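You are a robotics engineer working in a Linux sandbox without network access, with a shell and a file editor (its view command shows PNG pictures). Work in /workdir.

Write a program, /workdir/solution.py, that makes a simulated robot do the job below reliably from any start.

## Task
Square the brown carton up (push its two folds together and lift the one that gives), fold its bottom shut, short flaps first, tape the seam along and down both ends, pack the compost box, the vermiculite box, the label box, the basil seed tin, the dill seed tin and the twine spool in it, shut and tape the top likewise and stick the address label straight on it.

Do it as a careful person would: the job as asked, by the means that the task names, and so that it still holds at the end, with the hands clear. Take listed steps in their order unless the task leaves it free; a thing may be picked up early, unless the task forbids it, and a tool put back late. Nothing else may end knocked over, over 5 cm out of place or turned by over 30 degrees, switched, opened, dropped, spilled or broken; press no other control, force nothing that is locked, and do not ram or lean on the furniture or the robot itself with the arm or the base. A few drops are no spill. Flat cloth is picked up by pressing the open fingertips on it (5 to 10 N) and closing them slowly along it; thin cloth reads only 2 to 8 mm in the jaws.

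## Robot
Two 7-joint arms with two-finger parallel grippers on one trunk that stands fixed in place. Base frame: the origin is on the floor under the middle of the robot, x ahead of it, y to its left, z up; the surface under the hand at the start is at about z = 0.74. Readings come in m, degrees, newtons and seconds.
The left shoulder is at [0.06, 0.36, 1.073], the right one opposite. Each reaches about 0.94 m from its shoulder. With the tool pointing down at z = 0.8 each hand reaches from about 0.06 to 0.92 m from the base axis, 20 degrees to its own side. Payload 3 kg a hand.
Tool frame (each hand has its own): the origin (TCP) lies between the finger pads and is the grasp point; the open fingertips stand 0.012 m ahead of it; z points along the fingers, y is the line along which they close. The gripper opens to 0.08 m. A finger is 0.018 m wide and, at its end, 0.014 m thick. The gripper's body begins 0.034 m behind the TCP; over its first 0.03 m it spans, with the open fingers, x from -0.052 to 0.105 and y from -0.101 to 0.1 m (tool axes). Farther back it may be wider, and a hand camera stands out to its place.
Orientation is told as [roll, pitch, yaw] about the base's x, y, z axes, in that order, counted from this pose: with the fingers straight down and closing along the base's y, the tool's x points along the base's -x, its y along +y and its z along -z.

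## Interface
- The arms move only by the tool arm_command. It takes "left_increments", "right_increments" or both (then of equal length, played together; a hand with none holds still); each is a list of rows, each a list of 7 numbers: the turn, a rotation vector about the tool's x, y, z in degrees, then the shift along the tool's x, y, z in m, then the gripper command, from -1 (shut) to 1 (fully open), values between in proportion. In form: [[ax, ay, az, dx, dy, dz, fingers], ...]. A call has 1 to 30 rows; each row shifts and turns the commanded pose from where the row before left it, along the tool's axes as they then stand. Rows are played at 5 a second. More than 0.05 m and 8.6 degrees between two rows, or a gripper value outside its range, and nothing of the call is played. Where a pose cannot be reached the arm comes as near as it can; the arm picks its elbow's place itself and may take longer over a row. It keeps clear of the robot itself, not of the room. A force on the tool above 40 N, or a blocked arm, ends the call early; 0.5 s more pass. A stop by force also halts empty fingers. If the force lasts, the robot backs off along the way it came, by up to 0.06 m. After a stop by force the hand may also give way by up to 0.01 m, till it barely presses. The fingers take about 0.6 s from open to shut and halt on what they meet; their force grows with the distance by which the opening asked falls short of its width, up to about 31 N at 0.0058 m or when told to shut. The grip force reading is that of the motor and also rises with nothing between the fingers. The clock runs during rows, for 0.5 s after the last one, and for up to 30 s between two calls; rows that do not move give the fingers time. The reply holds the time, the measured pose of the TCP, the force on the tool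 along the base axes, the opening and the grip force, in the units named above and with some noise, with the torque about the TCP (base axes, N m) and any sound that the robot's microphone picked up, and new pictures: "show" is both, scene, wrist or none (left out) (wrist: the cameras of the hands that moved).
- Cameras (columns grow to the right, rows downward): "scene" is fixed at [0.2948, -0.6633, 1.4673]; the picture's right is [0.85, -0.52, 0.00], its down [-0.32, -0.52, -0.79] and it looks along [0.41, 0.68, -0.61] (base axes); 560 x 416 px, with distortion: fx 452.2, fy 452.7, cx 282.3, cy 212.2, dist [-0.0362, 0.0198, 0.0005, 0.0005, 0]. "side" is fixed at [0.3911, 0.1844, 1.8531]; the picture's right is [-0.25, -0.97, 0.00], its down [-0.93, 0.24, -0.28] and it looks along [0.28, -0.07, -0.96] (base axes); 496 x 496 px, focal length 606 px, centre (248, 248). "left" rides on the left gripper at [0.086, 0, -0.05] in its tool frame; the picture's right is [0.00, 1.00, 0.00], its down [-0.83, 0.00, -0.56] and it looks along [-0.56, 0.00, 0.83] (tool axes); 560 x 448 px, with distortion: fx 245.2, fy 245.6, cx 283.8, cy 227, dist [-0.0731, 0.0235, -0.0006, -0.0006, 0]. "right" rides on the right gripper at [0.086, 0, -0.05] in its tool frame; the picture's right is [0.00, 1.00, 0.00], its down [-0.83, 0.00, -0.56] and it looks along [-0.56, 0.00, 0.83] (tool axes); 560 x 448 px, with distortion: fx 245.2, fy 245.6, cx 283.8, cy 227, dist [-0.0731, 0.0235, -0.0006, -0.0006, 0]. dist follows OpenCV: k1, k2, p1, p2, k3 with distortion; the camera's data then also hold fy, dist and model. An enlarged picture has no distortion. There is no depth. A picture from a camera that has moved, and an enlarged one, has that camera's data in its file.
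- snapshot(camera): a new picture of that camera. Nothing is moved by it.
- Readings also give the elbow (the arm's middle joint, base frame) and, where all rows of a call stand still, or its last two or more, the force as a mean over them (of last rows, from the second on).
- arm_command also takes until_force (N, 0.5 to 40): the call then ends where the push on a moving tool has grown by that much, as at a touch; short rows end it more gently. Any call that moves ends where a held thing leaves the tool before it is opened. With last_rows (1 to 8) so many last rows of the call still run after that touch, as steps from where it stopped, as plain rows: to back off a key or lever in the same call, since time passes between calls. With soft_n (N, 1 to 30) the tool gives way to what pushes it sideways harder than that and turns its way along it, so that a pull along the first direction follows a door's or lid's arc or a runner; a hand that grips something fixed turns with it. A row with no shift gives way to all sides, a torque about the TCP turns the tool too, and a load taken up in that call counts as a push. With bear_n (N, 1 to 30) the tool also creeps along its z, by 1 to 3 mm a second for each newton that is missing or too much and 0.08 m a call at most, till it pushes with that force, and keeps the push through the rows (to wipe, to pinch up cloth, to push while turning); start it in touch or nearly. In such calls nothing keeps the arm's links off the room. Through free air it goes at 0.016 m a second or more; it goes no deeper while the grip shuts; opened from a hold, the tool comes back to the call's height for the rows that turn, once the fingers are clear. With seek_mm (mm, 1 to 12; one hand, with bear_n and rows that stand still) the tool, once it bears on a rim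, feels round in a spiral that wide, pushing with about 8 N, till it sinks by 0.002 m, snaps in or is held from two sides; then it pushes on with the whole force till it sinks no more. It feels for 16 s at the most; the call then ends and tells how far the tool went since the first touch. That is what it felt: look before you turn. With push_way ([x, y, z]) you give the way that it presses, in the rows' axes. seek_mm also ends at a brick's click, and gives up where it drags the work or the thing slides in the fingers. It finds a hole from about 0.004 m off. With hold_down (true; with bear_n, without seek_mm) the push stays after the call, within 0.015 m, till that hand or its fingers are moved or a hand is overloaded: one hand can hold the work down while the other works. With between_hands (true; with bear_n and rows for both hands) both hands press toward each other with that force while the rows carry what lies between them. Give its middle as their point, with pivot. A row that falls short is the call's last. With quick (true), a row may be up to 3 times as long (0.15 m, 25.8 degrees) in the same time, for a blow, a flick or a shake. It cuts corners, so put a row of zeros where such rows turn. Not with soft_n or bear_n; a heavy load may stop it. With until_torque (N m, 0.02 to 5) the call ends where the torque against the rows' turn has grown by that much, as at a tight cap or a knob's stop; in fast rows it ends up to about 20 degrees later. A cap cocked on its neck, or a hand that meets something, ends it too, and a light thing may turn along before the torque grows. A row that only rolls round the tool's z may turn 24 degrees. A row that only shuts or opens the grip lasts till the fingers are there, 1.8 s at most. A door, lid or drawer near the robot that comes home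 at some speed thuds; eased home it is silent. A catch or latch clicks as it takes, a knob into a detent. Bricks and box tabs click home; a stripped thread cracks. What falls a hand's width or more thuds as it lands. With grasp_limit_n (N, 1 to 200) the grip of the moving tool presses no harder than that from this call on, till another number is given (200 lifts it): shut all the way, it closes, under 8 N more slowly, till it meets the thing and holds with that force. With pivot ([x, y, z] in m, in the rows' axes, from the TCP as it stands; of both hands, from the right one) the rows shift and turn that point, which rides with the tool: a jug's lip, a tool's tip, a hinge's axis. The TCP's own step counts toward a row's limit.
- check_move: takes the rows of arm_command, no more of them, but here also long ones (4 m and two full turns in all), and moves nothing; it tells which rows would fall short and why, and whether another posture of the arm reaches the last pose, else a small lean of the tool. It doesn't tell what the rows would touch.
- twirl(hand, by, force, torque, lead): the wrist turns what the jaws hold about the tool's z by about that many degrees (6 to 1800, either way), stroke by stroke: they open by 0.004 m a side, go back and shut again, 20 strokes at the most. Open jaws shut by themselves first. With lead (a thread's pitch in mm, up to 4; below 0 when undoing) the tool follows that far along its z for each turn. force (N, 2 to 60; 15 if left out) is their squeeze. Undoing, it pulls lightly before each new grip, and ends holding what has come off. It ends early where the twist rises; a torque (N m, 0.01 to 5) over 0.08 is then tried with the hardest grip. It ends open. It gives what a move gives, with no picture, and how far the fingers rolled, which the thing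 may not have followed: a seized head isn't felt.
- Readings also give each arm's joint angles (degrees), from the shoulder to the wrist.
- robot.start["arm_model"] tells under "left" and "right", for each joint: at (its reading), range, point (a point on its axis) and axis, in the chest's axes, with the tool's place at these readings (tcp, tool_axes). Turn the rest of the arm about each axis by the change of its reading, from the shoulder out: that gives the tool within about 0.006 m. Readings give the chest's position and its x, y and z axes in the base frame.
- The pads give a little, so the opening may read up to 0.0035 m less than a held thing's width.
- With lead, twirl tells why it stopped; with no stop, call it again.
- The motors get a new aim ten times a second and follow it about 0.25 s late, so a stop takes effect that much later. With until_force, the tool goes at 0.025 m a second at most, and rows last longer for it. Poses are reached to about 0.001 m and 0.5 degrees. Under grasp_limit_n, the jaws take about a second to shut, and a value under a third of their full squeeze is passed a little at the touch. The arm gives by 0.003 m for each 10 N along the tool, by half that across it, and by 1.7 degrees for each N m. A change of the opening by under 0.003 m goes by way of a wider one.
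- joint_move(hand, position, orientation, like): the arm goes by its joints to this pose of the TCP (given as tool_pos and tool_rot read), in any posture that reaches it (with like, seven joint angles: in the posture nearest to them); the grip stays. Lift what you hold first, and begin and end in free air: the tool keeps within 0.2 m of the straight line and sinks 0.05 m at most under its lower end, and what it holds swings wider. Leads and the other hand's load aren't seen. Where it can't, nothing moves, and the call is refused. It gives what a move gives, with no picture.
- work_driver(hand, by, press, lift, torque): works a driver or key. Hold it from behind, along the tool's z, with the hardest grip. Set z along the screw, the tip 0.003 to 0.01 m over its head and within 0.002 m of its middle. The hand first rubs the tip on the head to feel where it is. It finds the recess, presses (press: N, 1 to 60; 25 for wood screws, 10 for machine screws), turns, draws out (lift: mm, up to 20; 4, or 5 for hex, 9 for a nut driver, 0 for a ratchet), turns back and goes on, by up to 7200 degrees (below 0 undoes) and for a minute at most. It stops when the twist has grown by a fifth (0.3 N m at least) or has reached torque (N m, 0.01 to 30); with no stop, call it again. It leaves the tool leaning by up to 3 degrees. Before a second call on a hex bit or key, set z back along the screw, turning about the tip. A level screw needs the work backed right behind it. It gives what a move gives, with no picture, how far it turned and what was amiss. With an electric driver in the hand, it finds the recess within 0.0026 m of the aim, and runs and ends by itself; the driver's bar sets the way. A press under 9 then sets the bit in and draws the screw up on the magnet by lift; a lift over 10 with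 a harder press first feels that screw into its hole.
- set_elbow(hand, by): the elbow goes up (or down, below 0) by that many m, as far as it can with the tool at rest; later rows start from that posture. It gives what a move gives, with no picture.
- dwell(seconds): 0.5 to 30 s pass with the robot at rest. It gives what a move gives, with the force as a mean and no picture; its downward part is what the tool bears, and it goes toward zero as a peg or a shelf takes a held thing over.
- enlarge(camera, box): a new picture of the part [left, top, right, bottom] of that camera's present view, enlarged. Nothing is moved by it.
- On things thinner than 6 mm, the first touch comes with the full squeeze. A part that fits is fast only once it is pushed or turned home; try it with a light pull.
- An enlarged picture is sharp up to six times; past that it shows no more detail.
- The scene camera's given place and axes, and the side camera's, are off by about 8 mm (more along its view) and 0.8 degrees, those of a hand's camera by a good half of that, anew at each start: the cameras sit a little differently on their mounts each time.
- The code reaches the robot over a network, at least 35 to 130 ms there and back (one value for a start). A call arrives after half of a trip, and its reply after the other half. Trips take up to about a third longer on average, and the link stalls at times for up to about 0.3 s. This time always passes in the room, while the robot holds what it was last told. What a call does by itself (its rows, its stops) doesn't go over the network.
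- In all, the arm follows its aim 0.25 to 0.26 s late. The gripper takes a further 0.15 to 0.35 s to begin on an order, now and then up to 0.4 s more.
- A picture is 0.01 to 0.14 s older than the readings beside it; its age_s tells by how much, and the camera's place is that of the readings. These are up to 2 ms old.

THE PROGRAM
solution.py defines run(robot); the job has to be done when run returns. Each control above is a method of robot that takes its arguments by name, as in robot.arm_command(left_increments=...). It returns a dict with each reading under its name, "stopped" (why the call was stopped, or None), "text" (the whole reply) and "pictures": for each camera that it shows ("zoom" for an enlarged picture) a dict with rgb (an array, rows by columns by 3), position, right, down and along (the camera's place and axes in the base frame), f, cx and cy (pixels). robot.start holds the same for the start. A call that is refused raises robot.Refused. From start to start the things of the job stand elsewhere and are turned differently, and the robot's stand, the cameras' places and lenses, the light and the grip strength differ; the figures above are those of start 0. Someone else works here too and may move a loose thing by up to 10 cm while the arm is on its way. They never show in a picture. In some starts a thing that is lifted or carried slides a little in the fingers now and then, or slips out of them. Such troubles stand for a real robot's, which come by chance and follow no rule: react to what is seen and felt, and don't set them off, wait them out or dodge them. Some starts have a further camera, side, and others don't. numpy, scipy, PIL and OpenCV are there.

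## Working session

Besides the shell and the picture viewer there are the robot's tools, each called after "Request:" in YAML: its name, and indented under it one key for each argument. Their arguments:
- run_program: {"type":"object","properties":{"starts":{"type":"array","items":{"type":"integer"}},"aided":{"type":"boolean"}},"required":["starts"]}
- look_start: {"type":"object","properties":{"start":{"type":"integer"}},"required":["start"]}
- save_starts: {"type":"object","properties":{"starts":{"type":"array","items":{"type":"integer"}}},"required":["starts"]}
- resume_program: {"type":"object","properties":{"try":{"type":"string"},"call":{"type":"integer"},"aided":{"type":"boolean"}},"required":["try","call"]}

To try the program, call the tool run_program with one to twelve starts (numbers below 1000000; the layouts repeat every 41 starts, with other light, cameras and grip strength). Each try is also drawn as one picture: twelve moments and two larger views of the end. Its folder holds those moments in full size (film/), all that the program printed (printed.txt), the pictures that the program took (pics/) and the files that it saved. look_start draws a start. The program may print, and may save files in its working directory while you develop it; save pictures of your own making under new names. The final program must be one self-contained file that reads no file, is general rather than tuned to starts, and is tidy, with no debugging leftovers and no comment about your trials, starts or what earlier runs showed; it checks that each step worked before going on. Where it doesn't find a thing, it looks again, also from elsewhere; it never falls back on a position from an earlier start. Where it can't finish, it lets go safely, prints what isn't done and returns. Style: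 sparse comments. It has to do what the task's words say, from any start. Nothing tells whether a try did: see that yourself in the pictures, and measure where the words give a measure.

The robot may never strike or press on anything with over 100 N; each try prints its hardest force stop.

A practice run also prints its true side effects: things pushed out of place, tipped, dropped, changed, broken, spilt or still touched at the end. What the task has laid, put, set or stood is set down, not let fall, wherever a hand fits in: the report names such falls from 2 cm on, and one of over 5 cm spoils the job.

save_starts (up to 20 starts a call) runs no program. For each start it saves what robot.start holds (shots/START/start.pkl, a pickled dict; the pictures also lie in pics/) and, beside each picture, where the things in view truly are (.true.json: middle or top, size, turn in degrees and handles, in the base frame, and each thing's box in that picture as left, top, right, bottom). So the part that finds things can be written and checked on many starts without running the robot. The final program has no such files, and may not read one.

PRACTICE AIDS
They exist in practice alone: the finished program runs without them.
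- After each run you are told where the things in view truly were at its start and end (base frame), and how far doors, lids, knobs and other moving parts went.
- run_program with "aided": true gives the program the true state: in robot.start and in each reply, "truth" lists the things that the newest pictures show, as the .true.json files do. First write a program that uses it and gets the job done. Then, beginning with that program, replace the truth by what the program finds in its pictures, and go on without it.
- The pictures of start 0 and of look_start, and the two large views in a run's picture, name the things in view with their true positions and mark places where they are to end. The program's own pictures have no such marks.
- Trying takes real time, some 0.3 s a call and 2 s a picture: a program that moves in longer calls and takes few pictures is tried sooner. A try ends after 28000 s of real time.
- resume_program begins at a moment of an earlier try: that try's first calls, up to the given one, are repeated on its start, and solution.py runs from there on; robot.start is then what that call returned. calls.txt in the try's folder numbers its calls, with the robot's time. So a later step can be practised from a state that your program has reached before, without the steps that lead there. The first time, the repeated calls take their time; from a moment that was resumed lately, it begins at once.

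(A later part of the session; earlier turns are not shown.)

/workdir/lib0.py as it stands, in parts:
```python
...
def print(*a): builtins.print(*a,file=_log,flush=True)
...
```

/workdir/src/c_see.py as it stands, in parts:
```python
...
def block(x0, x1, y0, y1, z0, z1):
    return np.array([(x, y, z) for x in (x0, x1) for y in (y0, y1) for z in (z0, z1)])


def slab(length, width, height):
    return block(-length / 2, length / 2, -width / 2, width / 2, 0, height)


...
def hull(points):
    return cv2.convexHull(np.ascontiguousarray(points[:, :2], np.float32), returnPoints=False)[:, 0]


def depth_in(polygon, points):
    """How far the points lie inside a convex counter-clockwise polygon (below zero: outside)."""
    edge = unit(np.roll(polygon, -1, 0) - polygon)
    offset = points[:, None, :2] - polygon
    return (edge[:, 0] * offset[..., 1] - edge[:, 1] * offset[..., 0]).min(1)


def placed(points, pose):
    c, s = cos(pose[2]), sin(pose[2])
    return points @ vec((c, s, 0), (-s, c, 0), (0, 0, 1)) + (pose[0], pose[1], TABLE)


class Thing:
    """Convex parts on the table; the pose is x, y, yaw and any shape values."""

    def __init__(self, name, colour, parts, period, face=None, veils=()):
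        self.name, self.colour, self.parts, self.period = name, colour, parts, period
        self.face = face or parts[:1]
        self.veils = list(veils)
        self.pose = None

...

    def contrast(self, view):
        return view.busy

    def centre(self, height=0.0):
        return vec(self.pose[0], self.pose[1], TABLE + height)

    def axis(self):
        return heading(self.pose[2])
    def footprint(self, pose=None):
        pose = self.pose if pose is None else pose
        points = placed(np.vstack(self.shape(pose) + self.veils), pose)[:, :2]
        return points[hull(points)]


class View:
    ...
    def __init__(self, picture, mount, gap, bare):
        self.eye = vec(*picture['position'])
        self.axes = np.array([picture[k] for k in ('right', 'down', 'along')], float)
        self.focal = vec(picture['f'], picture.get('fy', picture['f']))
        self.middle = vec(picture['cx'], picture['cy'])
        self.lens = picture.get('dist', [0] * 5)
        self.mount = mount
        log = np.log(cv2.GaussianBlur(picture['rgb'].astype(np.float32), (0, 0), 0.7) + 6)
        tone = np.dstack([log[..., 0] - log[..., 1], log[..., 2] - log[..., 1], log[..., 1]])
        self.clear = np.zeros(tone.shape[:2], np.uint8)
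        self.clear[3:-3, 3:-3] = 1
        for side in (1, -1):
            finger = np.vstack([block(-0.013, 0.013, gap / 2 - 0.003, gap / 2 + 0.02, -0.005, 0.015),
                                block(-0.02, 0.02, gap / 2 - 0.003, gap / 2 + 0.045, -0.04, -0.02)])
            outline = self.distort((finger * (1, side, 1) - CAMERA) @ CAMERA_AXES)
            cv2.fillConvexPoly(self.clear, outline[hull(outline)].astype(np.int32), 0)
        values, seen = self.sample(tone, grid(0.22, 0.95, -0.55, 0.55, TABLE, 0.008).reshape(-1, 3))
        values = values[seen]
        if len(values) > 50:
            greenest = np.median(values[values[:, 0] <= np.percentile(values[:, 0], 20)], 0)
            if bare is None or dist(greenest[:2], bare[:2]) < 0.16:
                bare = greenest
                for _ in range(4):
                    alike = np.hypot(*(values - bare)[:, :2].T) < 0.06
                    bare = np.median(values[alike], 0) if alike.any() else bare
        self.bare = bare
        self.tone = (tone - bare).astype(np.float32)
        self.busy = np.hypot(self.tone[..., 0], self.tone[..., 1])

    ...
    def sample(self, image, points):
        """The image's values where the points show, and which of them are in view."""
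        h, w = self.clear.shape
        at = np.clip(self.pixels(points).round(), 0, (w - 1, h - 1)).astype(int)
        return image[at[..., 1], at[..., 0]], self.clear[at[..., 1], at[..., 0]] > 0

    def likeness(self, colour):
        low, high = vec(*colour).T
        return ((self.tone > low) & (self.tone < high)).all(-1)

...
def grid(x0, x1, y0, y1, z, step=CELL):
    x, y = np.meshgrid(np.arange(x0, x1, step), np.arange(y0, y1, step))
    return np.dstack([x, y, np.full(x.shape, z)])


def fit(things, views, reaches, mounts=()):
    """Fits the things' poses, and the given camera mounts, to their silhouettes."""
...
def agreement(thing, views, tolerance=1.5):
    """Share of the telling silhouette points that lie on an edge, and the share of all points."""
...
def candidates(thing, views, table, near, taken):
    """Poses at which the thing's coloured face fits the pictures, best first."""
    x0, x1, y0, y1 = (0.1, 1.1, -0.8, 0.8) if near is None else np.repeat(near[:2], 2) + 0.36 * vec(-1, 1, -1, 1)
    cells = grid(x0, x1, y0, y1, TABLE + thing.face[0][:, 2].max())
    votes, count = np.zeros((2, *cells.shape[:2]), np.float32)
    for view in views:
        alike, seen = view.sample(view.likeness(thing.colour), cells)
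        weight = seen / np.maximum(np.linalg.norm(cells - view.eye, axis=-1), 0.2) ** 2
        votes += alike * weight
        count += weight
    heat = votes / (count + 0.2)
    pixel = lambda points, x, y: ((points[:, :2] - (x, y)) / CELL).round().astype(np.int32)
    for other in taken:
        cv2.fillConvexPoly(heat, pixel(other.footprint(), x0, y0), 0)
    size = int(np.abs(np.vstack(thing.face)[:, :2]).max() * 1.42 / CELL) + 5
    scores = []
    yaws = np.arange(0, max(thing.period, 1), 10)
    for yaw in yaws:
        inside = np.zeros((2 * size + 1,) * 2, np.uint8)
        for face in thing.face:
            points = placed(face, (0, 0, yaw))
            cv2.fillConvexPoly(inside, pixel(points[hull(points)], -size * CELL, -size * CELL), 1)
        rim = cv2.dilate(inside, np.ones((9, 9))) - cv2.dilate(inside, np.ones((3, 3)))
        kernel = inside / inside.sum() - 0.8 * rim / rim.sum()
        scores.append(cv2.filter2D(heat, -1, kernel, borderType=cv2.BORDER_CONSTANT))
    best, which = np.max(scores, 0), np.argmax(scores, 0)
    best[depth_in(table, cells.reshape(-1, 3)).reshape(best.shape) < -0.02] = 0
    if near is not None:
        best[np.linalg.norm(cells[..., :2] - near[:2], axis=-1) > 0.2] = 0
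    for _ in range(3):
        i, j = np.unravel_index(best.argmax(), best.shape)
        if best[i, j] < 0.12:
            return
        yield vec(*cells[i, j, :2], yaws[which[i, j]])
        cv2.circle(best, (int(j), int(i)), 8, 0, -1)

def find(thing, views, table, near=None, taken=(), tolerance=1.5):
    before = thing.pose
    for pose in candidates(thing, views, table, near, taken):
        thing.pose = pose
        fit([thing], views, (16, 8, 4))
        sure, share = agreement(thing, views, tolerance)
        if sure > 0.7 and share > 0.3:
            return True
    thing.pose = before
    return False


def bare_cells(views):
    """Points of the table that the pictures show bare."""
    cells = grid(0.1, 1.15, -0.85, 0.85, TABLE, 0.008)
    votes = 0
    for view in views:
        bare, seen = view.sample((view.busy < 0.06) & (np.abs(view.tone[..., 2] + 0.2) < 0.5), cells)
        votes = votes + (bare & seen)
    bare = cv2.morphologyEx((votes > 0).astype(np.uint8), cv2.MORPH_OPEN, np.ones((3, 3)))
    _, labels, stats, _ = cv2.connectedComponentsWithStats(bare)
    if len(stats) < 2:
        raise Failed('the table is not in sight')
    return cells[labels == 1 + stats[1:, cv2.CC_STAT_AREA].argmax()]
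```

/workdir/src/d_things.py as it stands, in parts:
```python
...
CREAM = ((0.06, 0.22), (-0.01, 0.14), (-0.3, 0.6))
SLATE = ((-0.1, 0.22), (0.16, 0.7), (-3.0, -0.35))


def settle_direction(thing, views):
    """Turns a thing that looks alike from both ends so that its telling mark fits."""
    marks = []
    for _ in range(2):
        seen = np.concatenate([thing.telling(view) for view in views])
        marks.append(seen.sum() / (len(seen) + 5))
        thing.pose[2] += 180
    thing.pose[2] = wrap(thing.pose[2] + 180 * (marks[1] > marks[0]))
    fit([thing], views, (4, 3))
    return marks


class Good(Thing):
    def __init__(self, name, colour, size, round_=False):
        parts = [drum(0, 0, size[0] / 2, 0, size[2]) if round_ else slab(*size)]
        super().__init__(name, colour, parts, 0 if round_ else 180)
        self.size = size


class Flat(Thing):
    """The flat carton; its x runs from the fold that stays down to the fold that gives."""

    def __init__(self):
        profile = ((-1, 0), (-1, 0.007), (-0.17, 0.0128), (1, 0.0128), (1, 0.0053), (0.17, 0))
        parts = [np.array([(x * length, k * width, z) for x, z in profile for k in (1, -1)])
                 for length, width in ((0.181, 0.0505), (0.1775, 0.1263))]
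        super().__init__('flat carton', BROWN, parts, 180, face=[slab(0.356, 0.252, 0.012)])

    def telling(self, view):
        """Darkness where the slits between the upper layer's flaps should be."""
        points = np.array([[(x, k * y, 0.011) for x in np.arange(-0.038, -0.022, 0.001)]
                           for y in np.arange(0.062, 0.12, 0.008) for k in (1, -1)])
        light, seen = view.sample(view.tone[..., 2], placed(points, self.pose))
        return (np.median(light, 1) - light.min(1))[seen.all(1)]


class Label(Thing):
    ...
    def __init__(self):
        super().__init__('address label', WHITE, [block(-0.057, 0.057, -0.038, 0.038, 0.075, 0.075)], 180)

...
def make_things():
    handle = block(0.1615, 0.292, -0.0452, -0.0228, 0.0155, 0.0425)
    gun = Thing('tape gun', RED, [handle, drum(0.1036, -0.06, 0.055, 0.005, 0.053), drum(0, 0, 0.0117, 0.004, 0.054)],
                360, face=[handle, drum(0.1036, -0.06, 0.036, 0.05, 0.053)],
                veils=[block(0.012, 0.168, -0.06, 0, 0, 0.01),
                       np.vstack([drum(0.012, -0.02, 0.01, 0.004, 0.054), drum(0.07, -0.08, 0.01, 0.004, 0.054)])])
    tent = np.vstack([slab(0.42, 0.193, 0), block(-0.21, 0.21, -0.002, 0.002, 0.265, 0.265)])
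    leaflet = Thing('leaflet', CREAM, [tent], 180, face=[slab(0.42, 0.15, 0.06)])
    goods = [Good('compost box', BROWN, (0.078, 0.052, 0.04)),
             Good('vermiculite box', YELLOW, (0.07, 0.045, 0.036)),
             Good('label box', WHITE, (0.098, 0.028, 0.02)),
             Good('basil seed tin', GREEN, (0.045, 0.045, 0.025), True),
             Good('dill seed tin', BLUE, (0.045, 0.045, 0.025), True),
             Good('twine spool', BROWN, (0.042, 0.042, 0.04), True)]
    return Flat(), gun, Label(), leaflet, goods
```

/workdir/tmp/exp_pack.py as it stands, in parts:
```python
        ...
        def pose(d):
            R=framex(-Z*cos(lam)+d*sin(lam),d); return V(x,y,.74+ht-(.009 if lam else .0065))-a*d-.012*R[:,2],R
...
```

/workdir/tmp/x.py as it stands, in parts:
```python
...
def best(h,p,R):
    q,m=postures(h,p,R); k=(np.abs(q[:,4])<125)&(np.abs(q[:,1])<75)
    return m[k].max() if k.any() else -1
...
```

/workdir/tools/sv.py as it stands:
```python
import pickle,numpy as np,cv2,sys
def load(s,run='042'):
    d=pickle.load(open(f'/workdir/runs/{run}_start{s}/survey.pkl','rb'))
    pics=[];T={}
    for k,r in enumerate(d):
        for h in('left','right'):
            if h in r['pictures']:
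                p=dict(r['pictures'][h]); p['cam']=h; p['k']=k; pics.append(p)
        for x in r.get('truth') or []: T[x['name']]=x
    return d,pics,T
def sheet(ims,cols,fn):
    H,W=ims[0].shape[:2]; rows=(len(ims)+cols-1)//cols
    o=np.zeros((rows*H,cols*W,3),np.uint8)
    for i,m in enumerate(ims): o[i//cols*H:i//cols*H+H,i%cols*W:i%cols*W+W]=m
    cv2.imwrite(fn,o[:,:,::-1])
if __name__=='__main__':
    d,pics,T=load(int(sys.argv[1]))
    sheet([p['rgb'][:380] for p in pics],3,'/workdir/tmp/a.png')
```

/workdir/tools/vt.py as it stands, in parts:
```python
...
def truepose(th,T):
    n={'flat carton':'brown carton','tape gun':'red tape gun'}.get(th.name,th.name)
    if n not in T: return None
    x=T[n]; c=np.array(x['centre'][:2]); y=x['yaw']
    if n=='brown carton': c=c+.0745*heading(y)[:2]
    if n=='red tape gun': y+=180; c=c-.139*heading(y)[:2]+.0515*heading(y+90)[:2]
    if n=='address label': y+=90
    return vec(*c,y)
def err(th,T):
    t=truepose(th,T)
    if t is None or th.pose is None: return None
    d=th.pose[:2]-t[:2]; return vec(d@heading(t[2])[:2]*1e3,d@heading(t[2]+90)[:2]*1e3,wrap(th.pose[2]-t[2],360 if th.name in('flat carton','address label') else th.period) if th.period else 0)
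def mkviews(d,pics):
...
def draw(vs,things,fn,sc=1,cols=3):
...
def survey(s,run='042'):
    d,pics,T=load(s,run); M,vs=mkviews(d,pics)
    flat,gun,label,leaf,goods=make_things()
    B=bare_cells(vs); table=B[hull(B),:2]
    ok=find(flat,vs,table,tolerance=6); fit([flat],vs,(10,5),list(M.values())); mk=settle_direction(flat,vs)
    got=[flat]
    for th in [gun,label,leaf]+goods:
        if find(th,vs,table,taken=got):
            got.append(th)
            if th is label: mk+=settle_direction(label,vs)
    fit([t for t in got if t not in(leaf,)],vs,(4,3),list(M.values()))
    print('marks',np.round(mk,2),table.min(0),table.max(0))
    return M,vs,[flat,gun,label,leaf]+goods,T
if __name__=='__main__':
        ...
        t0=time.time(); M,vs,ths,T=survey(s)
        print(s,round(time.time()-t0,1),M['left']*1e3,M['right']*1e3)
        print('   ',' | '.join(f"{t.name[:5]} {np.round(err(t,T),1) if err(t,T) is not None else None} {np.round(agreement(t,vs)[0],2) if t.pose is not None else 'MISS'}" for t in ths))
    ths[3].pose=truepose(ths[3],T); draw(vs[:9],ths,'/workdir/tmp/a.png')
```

View /workdir/tmp/a.png

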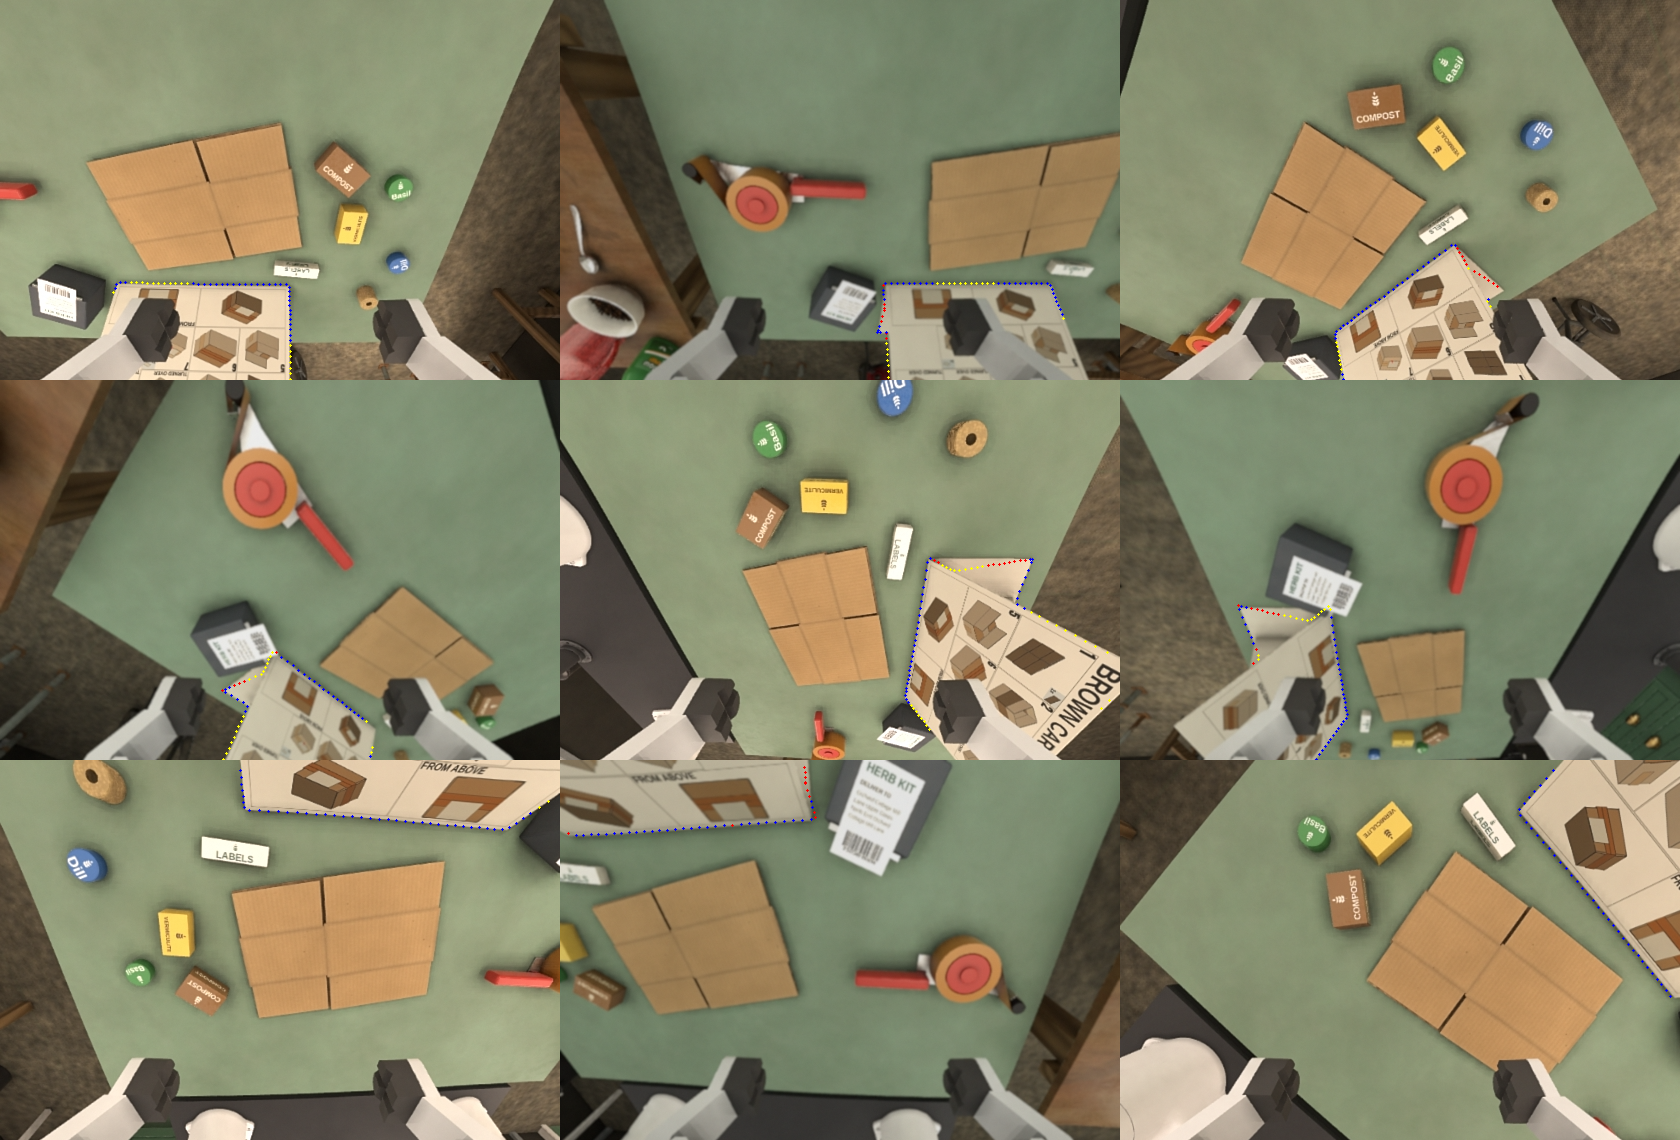

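```bash
cd /workdir && python3 - <<'E'
s=open('src/d_things.py').read()
i=s.index("    tent = "); j=s.index("    goods = [")
s=s[:i]+'''    easel = [np.array([(x, y, z) for x in (-0.211, 0.211) for y, z in profile]) for profile in
             (((-0.0965, 0), (0.052, 0.265), (0.054, 0.264)), ((-0.0965, 0), (0.098, 0), (0.01, 0.19)))]
    leaflet = Thing('leaflet', CREAM, easel, 360, face=[block(-0.21, 0.21, -0.07, 0.075, 0, 0.05)])
'''+s[j:]
open('src/d_things.py','w').write(s)
E
cat > tmp/dbg.py <<'E'
import sys; sys.path.insert(0,'/workdir/tools')
from vt import *
ims=[]
for s in map(int,sys.argv[1:]):
    M,vs,ths,T=survey(s); B=bare_cells(vs); table=B[hull(B),:2]
    print([v.bare for v in vs[::2]])
    for t in ths[3:]:
        if t.pose is None or (err(t,T) is not None and np.hypot(*err(t,T)[:2])>8):
            print(t.name,truepose(t,T),list(candidates(t,vs,table,None,ths[:3])))
            t.pose=truepose(t,T)
            if t.pose is not None: print('   ',agreement(t,vs))
    draw(vs[0:10:2]+[vs[1]],ths,'tmp/b.png'); ims.append(cv2.imread('tmp/b.png'))
cv2.imwrite('tmp/a.png',np.vstack(ims))
E
python3 tmp/dbg.py 11 4 10;  python3 tmp/dbg.py 4 10 > /dev/null
```

```text
marks [0.01 0.49 0.12 0.  ] [ 0.18 -0.69] [1.02 0.52]
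[array([-0.17, -0.17,  4.96], dtype=float32), array([-0.17, -0.17,  4.99], dtype=float32), array([-0.16, -0.18,  4.82], dtype=float32), array([-0.16, -0.17,  4.95], dtype=float32), array([-0.17, -0.17,  4.91], dtype=float32)]
leaflet None [array([ 0.97, -0.12, 50.  ]), array([ 0.95, -0.15, 50.  ]), array([  0.98,  -0.1 , 230.  ])]
basil seed tin [  0.62   0.24 -21.  ] [array([0.62, 0.24, 0.  ])]
    (np.float64(0.8526785714285714), np.float64(0.8268398268398268))
marks [0.01 0.57 0.08 0.63] [ 0.23 -0.64] [1.07 0.57]
[array([-0.14, -0.17,  5.07], dtype=float32), array([-0.14, -0.17,  5.09], dtype=float32), array([-0.13, -0.17,  5.08], dtype=float32), array([-0.14, -0.17,  4.98], dtype=float32), array([-0.14, -0.17,  5.12], dtype=float32)]
leaflet None [array([ 1.  , -0.07, 50.  ]), array([  1.  ,  -0.04, 240.  ]), array([ 0.98, -0.1 , 50.  ])]
vermiculite box [  0.68   0.2  -88.  ] [array([  0.68,   0.2 , 100.  ]), array([  0.68,   0.17, 100.  ]), array([  0.67,   0.23, 100.  ])]
    (np.float64(0.8961038961038961), np.float64(0.8734177215189873))
label box [  0.78   0.15 176.  ] [array([0.78, 0.15, 0.  ]), array([ 0.97, -0.16,  0.  ]), array([0.74, 0.15, 0.  ])]
    (np.float64(0.9747899159663865), np.float64(0.9317269076305221))
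basil seed tin [ 0.5   0.23 -2.  ] [array([0.5 , 0.23, 0.  ]), array([0.47, 0.24, 0.  ]), array([0.5 , 0.26, 0.  ])]
    (np.float64(0.8831168831168831), np.float64(0.8717948717948718))
dill seed tin [   0.64    0.32 -163.  ] [array([0.64, 0.32, 0.  ]), array([0.64, 0.28, 0.  ])]
    (np.float64(0.9660194174757282), np.float64(0.9212962962962963))
twine spool [ 0.67  0.01 56.  ] [array([0.67, 0.01, 0.  ]), array([0.88, 0.16, 0.  ]), array([0.81, 0.36, 0.  ])]
    (np.float64(1.0), np.float64(1.0))
marks [0.01 0.52 0.81 0.  ] [ 0.18 -0.79] [1.02 0.43]
[array([-0.14, -0.21,  4.89], dtype=float32), array([-0.14, -0.21,  4.9 ], dtype=float32), array([-0.14, -0.21,  4.86], dtype=float32), array([-0.14, -0.21,  4.95], dtype=float32), array([-0.14, -0.2 ,  4.92], dtype=float32)]
leaflet [  0.9   -0.14 -89.  ] [array([ 0.96, -0.2 , 60.  ]), array([  1.02,  -0.18, 270.  ]), array([ 0.97, -0.24, 40.  ])]
    (np.float64(0.8548621190130624), np.float64(0.6708428246013668))
compost box [ 0.63  0.09 70.  ] [array([ 0.63,  0.09, 70.  ]), array([ 0.68, -0.77,  0.  ]), array([ 0.83, -0.04, 70.  ])]
    (np.float64(0.9885496183206107), np.float64(0.9592592592592593))
vermiculite box [  0.47   0.16 168.  ] [array([  0.48,   0.16, 160.  ]), array([  0.44,   0.17, 170.  ]), array([  0.49,   0.14, 100.  ])]
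    (np.float64(0.9826839826839827), np.float64(0.978448275862069))
label box [  0.71   0.18 173.  ] [array([0.71, 0.18, 0.  ]), array([0.92, 0.06, 0.  ]), array([ 0.82, -0.14, 90.  ])]
    (np.float64(0.9915254237288136), np.float64(0.9435483870967742))
basil seed tin [  0.57   0.32 162.  ] [array([0.57, 0.32, 0.  ]), array([0.58, 0.28, 0.  ]), array([0.54, 0.31, 0.  ])]
    (np.float64(0.8838383838383839), np.float64(0.875))
dill seed tin [   0.77    0.25 -162.  ] [array([0.77, 0.25, 0.  ]), array([0.77, 0.22, 0.  ])]
    (np.float64(0.9428571428571428), np.float64(0.8839285714285714))
```

View /workdir/tmp/a.png

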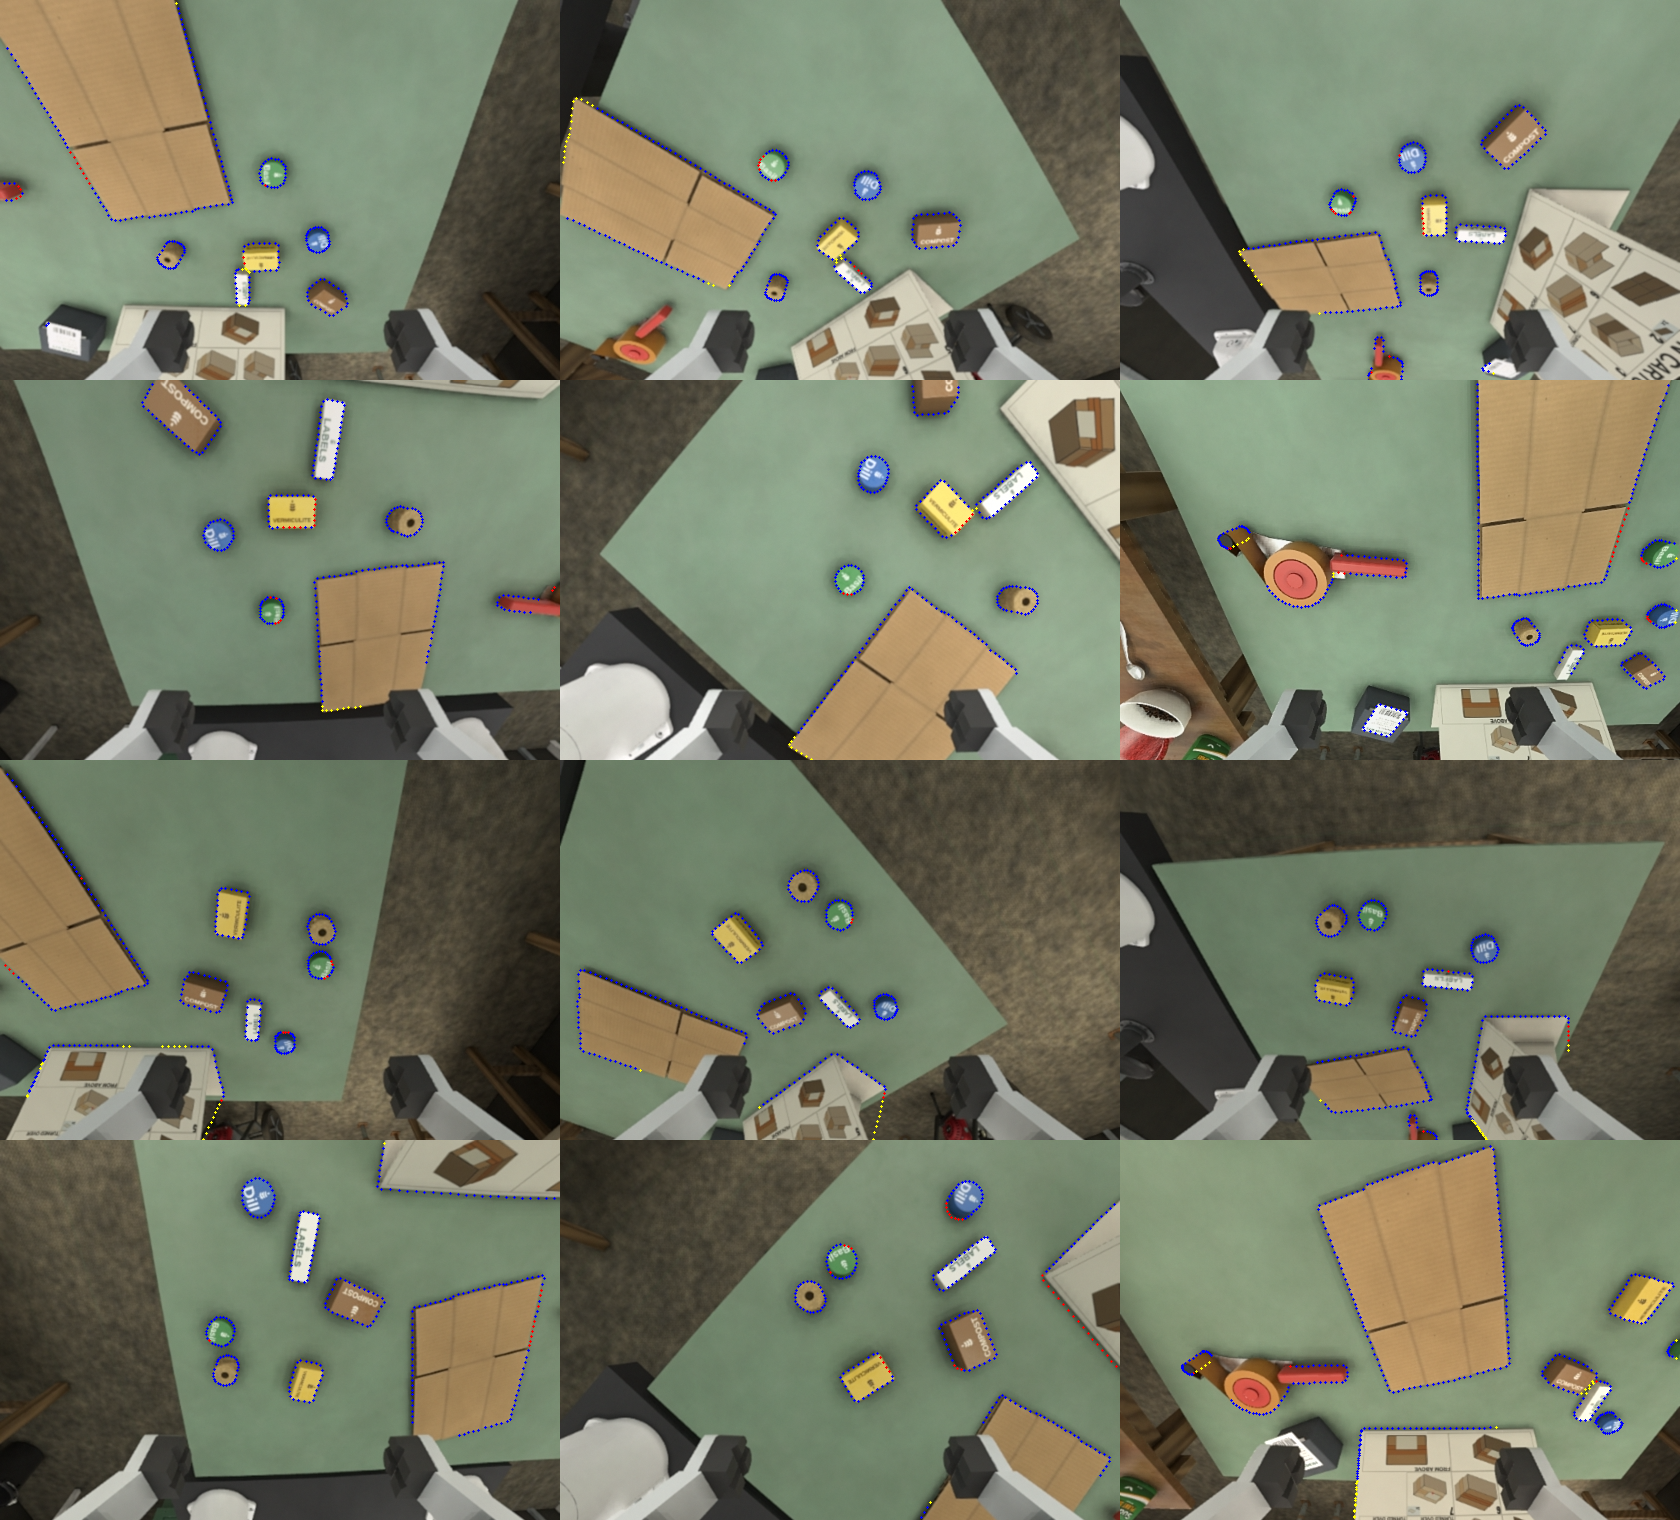

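```bash
cd /workdir && python3 - <<'E'
s=open('src/c_see.py').read()
s=s.replace('''    def contrast(self, view):
        return view.busy
''','''    def contrast(self, view):
        return view.busy

    def telling(self, views):
        """How well the pictures bear out which end is which."""
        return agreement(self, views)[1]
''')
s=s.replace("        self.busy = np.hypot(self.tone[..., 0], self.tone[..., 1])","        self.busy = cv2.morphologyEx(np.hypot(self.tone[..., 0], self.tone[..., 1]), cv2.MORPH_CLOSE, np.ones((3, 3)))\n        self.empty = (self.busy < 0.06) & (np.abs(self.tone[..., 2] + 0.2) < 0.5)")
s=s.replace("view.sample((view.busy < 0.06) & (np.abs(view.tone[..., 2] + 0.2) < 0.5), cells)","view.sample(view.empty, cells)")
s=s.replace("""        alike, seen = view.sample(view.likeness(thing.colour), cells)""","""        alike, seen = view.sample(view.likeness(thing.colour) - 0.3 * view.empty, cells)""")
s=s.replace("""    heat = votes / (count + 0.2)
""","""    heat = votes / (count + 0.2)
    heat[depth_in(table, cells.reshape(-1, 3)).reshape(heat.shape) < -0.03] = -0.1
""").replace("    best[depth_in(table, cells.reshape(-1, 3)).reshape(best.shape) < -0.02] = 0\n","")
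s=s.replace("pixel(other.footprint(), x0, y0), 0)","pixel(other.footprint(), x0, y0), -0.1)")
s=s.replace("""        thing.pose = pose
        fit([thing], views, (16, 8, 4))
""","""        tried = []
        for flip in (0, 180) if thing.sided else (0,):
            thing.pose = pose + (0, 0, flip)
            fit([thing], views, (14, 10, 6, 4))
            tried.append((thing.telling(views) if thing.sided else 0, thing.pose))
        thing.pose = max(tried, key=lambda t: t[0])[1]
""")
s=s.replace("def __init__(self, name, colour, parts, period, face=None, veils=()):\n        self.name, self.colour, self.parts, self.period = name, colour, parts, period","def __init__(self, name, colour, parts, period, face=None, veils=(), sided=False):\n        self.name, self.colour, self.parts, self.period, self.sided = name, colour, parts, period, sided")
open('src/c_see.py','w').write(s)
s=open('src/d_things.py').read()
i=s.index("def settle_direction"); j=s.index("class Good(")
s=s[:i]+s[j:]
s=s.replace("SLATE = ((-0.1, 0.22), (0.16, 0.7), (-3.0, -0.35))\n","")
s=s.replace("face=[slab(0.356, 0.252, 0.012)])","face=[slab(0.356, 0.252, 0.012)], sided=True)").replace("0.075, 0.075)], 180)","0.075, 0.075)], 180, sided=True)")
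s=s.replace("easel, 360, face=[block(-0.21, 0.21, -0.07, 0.075, 0, 0.05)])","easel, 180, face=[slab(0.42, 0.19, 0.005)], sided=True)")
s=s.replace('''    def telling(self, view):
        """Darkness''','''    def telling(self, views):
        """Darkness''').replace('''        light, seen = view.sample(view.tone[..., 2], placed(points, self.pose))
        return (np.median(light, 1) - light.min(1))[seen.all(1)]
''','''        found = [view.sample(view.tone[..., 2], placed(points, self.pose)) for view in views]
        dark = np.concatenate([(np.median(light, 1) - light.min(1))[seen.all(1)] for light, seen in found])
        return dark.sum() / (len(dark) + 3)
''')
i=s.index('    def telling(self, view):\n        """The feeder'); j=s.index("    def contrast(self, view):\n        light")
s=s[:i]+'''    def telling(self, views):
        """The feeder goes on beyond the label's far end, so no table shows there."""
        points = placed(grid(0.064, 0.08, -0.045, 0.045, 0.07), self.pose)
        found = [view.sample(view.empty, points) for view in views]
        empty = np.concatenate([bare[seen] for bare, seen in found])
        return -empty.sum() / (len(empty) + 3)

'''+s[j:]
s=s.replace('''        self.size = size
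''','''        self.size = size

    def contrast(self, view):
        return cv2.morphologyEx(view.busy, cv2.MORPH_CLOSE, np.ones((5, 5)))
''')
open('src/d_things.py','w').write(s)
s=open('tools/vt.py').read()
i=s.index("    ok=find(flat"); j=s.index("    return M,vs,[flat")
s=s[:i]+'''    got=[]
    for th in [flat,gun,label,leaf]+goods:
        if find(th,vs,table,taken=got,tolerance=6 if th is flat else 4): got.append(th)
        if th is flat: fit(got,vs,(10,5),list(M.values()))
    fit([t for t in got if t not in(leaf,)],vs,(6,4,3),list(M.values()))
    for th in got: 
        if th is leaf: fit([th],vs,(6,4))
    tl=[]
    for th in(flat,label,leaf):
        if th.pose is not None:
            a=th.telling(vs); th.pose[2]+=180; tl+=[a,th.telling(vs)]; th.pose[2]-=180
    print('marks',np.round(tl,2))
'''+s[j:]
s=s.replace("'address label') else","'address label','leaflet') else").replace("ths[3].pose=truepose(ths[3],T); ","").replace("print(s,round(time.time()-t0,1),M['left']*1e3,M['right']*1e3)","print(s,round(time.time()-t0,1),end='')")
open('tools/vt.py','w').write(s)
E
python3 tools/vt.py 1 2 3 4 5 6 7 8 9 10 11 12 | tr -s ' ' | cut -c1-330
```

```text
marks [ 0.47 0.01 0. -0.97 0.8 0.38]
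1 5.4 flat [ 1.1 -0.2 -0.2] 0.96 | tape [-0.9 -1.8 0.2] 0.98 | addre [-0.4 0.6 -0. ] 0.95 | leafl [ 0.1 -0. 0.3] 0.93 | compo [-0.3 -0.3 0.7] 0.99 | vermi [-0.3 -0.5 0.4] 1.0 | label [-0.3 0.9 -0.3] 0.99 | basil [-0.8 -0.5 0. ] 0.94 | dill [-0.4 1.5 0. ] 0.99 | twine [-1. -0.1 0. ] 0.99
marks [ 0.65 0.01 0. -0.78 0.75 0.55]
2 6.2 flat [-0.6 0.1 -0.1] 0.97 | tape [-2.4 -1. 0.4] 0.96 | addre [ 0.2 -0.9 0.2] 0.98 | leafl None 0.97 | compo [ 0.3 -1.1 -0.2] 1.0 | vermi [-1.2 -1.2 -0.1] 1.0 | label [3. 0.1 0.6] 0.99 | basil [ 1.2 -2.2 0. ] 0.97 | dill [ 0.2 -2.1 0. ] 1.0 | twine [0.6 0.9 0. ] 1.0
marks [ 0.5 0.01 0. -0.56 0.8 0.56]
3 5.4 flat [ 0.5 -0.6 -0.3] 0.99 | tape [-1. -2. 0.3] 0.95 | addre [-0.1 1.2 0.5] 0.98 | leafl [-0.6 1.2 0.1] 0.96 | compo [0.6 1. 0. ] 1.0 | vermi [-0.7 -0.2 0. ] 0.96 | label [-0.1 0. 0. ] 0.98 | basil [ 0.4 -0. 0. ] 0.93 | dill [ 0.4 -0.5 0. ] 0.97 | twine [-0.2 -1.2 0. ] 1.0
marks [ 0.56 0.01 0. -0.47 0.72 0.53]
4 5.1 flat [ 0.2 -0.3 -0.5] 0.97 | tape [-2.7 -1.4 0.5] 0.96 | addre [ 0.5 -0.6 -0.2] 0.98 | leafl None 0.96 | compo [-0. -0.7 0.6] 1.0 | vermi [ 1. -0.5 -0.2] 0.96 | label [-0.2 1.2 0.2] 0.99 | basil [-1.2 -0.6 0. ] 0.97 | dill [ 0.4 -0.6 0. ] 1.0 | twine [-0.9 -0.3 0. ] 1.0
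marks [ 0.49 0.01 0. -0.55 0.76 0.57]
5 5.7 flat [ 1.3 0.9 -0.1] 0.98 | tape [-1.2 -1.8 0.2] 0.91 | addre [-0.5 -0.5 -0.1] 0.99 | leafl None 0.95 | compo [-1.2 -0.8 -0.1] 1.0 | vermi [-0.3 1.6 0.1] 0.94 | label [ 0.5 -0.9 0.5] 1.0 | basil [ 0.2 -0.6 0. ] 0.96 | dill [0.6 0.7 0. ] 1.0 | twine [0.1 1.2 0. ] 1.0
marks [ 0.51 0.01 0. -0.73 0.7 0.52]
6 4.8 flat [0.1 1.4 0. ] 0.98 | tape [ 1.7 -0.8 -0.2] 0.93 | addre [-1.3 1.1 -0. ] 0.98 | leafl [ 0.2 1.1 -0.1] 0.94 | compo [ 1.5 -1. -0.1] 1.0 | vermi [-1.2 0.4 0.1] 0.96 | label [-0.1 1.2 -0.6] 0.97 | basil [-0.3 -1.4 0. ] 0.94 | dill [-1.4 0.2 0. ] 1.0 | twine [-0.2 1.5 0. ] 1.0
marks [ 0.39 0.01 0. -0.79 0.57 0.4 ]
7 5.0 flat [0.4 0. 0.5] 0.98 | tape [ 1.2 -0.4 -0.1] 0.96 | addre [ 0.1 2.3 -0.2] 0.99 | leafl [-0.1 -1.4 -0.3] 0.92 | compo [-0.6 0.9 -0.4] 1.0 | vermi [-2.1 -0.4 0.8] 0.97 | label [-0.4 -1.5 0.3] 1.0 | basil [ 0.1 -0.7 0. ] 0.94 | dill [-1.3 0.3 0. ] 0.98 | twine [1.4 1. 0. ] 1.0
marks [ 0.61 0.01 0. -0.53 0.74 0.55]
8 5.6 flat [0.9 0.4 0.1] 0.98 | tape [-1.6 -3.8 0.9] 0.98 | addre [-0.7 1. 0.7] 0.97 | leafl None 0.94 | compo [-0.2 0.6 -0.1] 1.0 | vermi [ 0.1 0.5 -0. ] 1.0 | label [0.4 0.8 0.8] 0.97 | basil [ 0.6 -0.4 0. ] 0.9 | dill [-0.3 0. 0. ] 1.0 | twine [-0.1 -0.1 0. ] 1.0
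marks [ 0.56 0.01 0. -0.73 0.71 0.52]
9 5.8 flat [0.4 0.2 0.3] 0.93 | tape [-0.5 -2.3 0.2] 0.94 | addre [1. 1.3 0.3] 0.99 | leafl None 0.97 | compo [ 0.2 0.6 -0. ] 1.0 | vermi [ 0.1 -0.2 -0.3] 0.97 | label [ 0.3 0.1 -0.3] 0.96 | basil [ 0.1 -0.4 0. ] 0.9 | dill [ 0.3 -0.7 0. ] 0.99 | twine [ 0.3 -0.4 0. ] 0.99
marks [ 0.53 0.01 0. -0.88 0.76 0.56]
10 5.1 flat [-0.9 0.9 0.2] 0.98 | tape [-1.7 -3.7 0.4] 0.97 | addre [ 2.1 0.2 -0. ] 0.98 | leafl [-0.8 2. 0.2] 0.97 | compo [ 0.8 -0.8 0.6] 1.0 | vermi [-0.8 -0.2 -0.1] 0.99 | label [-0.4 0.5 0.6] 1.0 | basil [-0.2 -1.1 0. ] 0.92 | dill [-1.3 -0. 0. ] 1.0 | twine [ 0.5 -0.2 0. ] 1.0
marks [ 0.49 0.01 0. -0.63 0.75 0.6 ]
11 5.2 flat [ 0.6 -1.9 -0.5] 0.98 | tape [-2.3 -0.4 0.6] 0.96 | addre [-2.1 0.1 -0.6] 0.93 | leafl None 0.97 | compo [ 0.9 -1. 0.2] 1.0 | vermi [ 1.2 -1.5 -0.4] 1.0 | label [-1.4 0.7 0.3] 1.0 | basil [-0.2 -1.6 0. ] 0.93 | dill [-0.6 0.4 0. ] 1.0 | twine [-1.2 0.2 0. ] 1.0
marks [ 0.58 0.01 0. -0.73 0.73 0.54]
12 5.2 flat [0.6 0.7 0.4] 0.98 | tape [-1.9 -1.5 0.2] 0.97 | addre [-0.4 -0.1 -0.3] 0.99 | leafl None 0.96 | compo [0.3 0.7 0.3] 1.0 | vermi [ 0.1 -0.3 -0. ] 0.99 | label [0.3 0.3 0. ] 1.0 | basil [ 0. -0.5 0. ] 0.97 | dill [0.3 0.5 0. ] 1.0 | twine [ 0.2 -0. 0. ] 1.0
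```

```bash
cd /workdir
grep -h '!' runs/0*/log.txt | sed 's/[0-9.]\+/N/g' | sort | uniq -c | sort -rn | head -20; grep -h -i "stopped\|heard" runs/039_start0/calls.txt | head; head -c 1200 runs/039_start0/calls.txt; ls runs/039_start0
```

```text
     25    ! ['heard: rip']
     10    ! ['heard: rip, rip']
      6    ! off right N
      6    ! off left N
      5    ! ['heard: snap']
      4    ! ['stopped in row N (right hand): the force on the tool passed its limit at N N (the readings are from after the stop); the commanded pose is now the measured one']
      4    ! ['stopped in row N (left hand): the force on the tool passed its limit at N N (the readings are from after the stop); the commanded pose is now the measured one']
      3    ! ['right hand out of reach, approached as far as the arm can: row N (row N: the arm would meet the other arm; short by N m and N degrees)']
      1    ! ['the left wrist leant on something, up to N N']
      1    ! ['left hand out of reach, approached as far as the arm can: row N (row N: the arm would meet the other arm; short by N m and N degrees)']
      1    ! ['left hand out of reach, approached as far as the arm can: row N (row N: joint N, N, N at its end (N is at the shoulder); short by N m and N degrees)']
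      1    ! ['left hand out of reach, approached as far as the arm can: row N (row N: joint N at its end (N is at the shoulder); short by N m and N degrees)']
      1    ! ['left hand out of reach, approached as far as the arm can: row N (row N: joint N at its end (N is at the shoulder); short by N m and N degrees)', 'stopped in row N (right hand): the force on the tool passed its limit at N N (the readings are from after the stop); the commanded pose is now the measured one']
      1    ! ['heard: snap, rip, rip']
      1    ! ['heard: rip, snap, rip']
      1    ! ['heard: rip', "stopped in row N (right hand): the force on the tool changed by as much as was asked; the commanded pose now lies on the row's line, as far along as the tool got"]
1 3.0 s arm_command
2 4.4 s arm_command
3 5.9 s arm_command
4 7.3 s arm_command
5 8.5 s arm_command
6 11.6 s arm_command
7 12.8 s arm_command
8 12.9 s snapshot
9 15.2 s arm_command
10 16.5 s arm_command
11 18.2 s arm_command
12 18.3 s enlarge
13 19.3 s arm_command
14 22.4 s arm_command
15 23.6 s arm_command
16 24.4 s arm_command
17 26.1 s arm_command
18 28.1 s arm_command
19 31.2 s arm_command
20 33.8 s arm_command
21 37.7 s arm_command
22 40.5 s arm_command
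23 43.7 s arm_command
24 45.3 s arm_command
25 48.0 s dwell
26 50.6 s dwell
27 53.2 s dwell
28 55.6 s arm_command
29 58.1 s arm_command
30 61.9 s arm_command
31 64.5 s dwell
32 64.7 s snapshot
33 66.1 s arm_command
34 71.1 s arm_command
35 73.3 s arm_command
36 77.4 s arm_command
37 79.0 s arm_command
38 80.2 s arm_command
39 81.9 s arm_command
40 84.5 s dwell
41 84.7 s snapshot
42 89.2 s arm_command
43 93.9 s arm_command
44 95.9 s arm_command
45 96.0 s snapshot
46 99.5 s arm_command
47 102.1 s arm_command
48 102.2 s snapshot
49 104.9 s arm_command
50 105.0 s snapshot
51 107.7 s arm_command
52 107.8 s snapshot
53 114.4 s dwell
54 118.2 s arm_command
55 120.8 s dwell
56 121.0 s snapshot
57 123.0 s arm_command
58 126.2 s arm_commcalls.txt
film
film.png
log.txt
pics
printed.txt
solution.py
```

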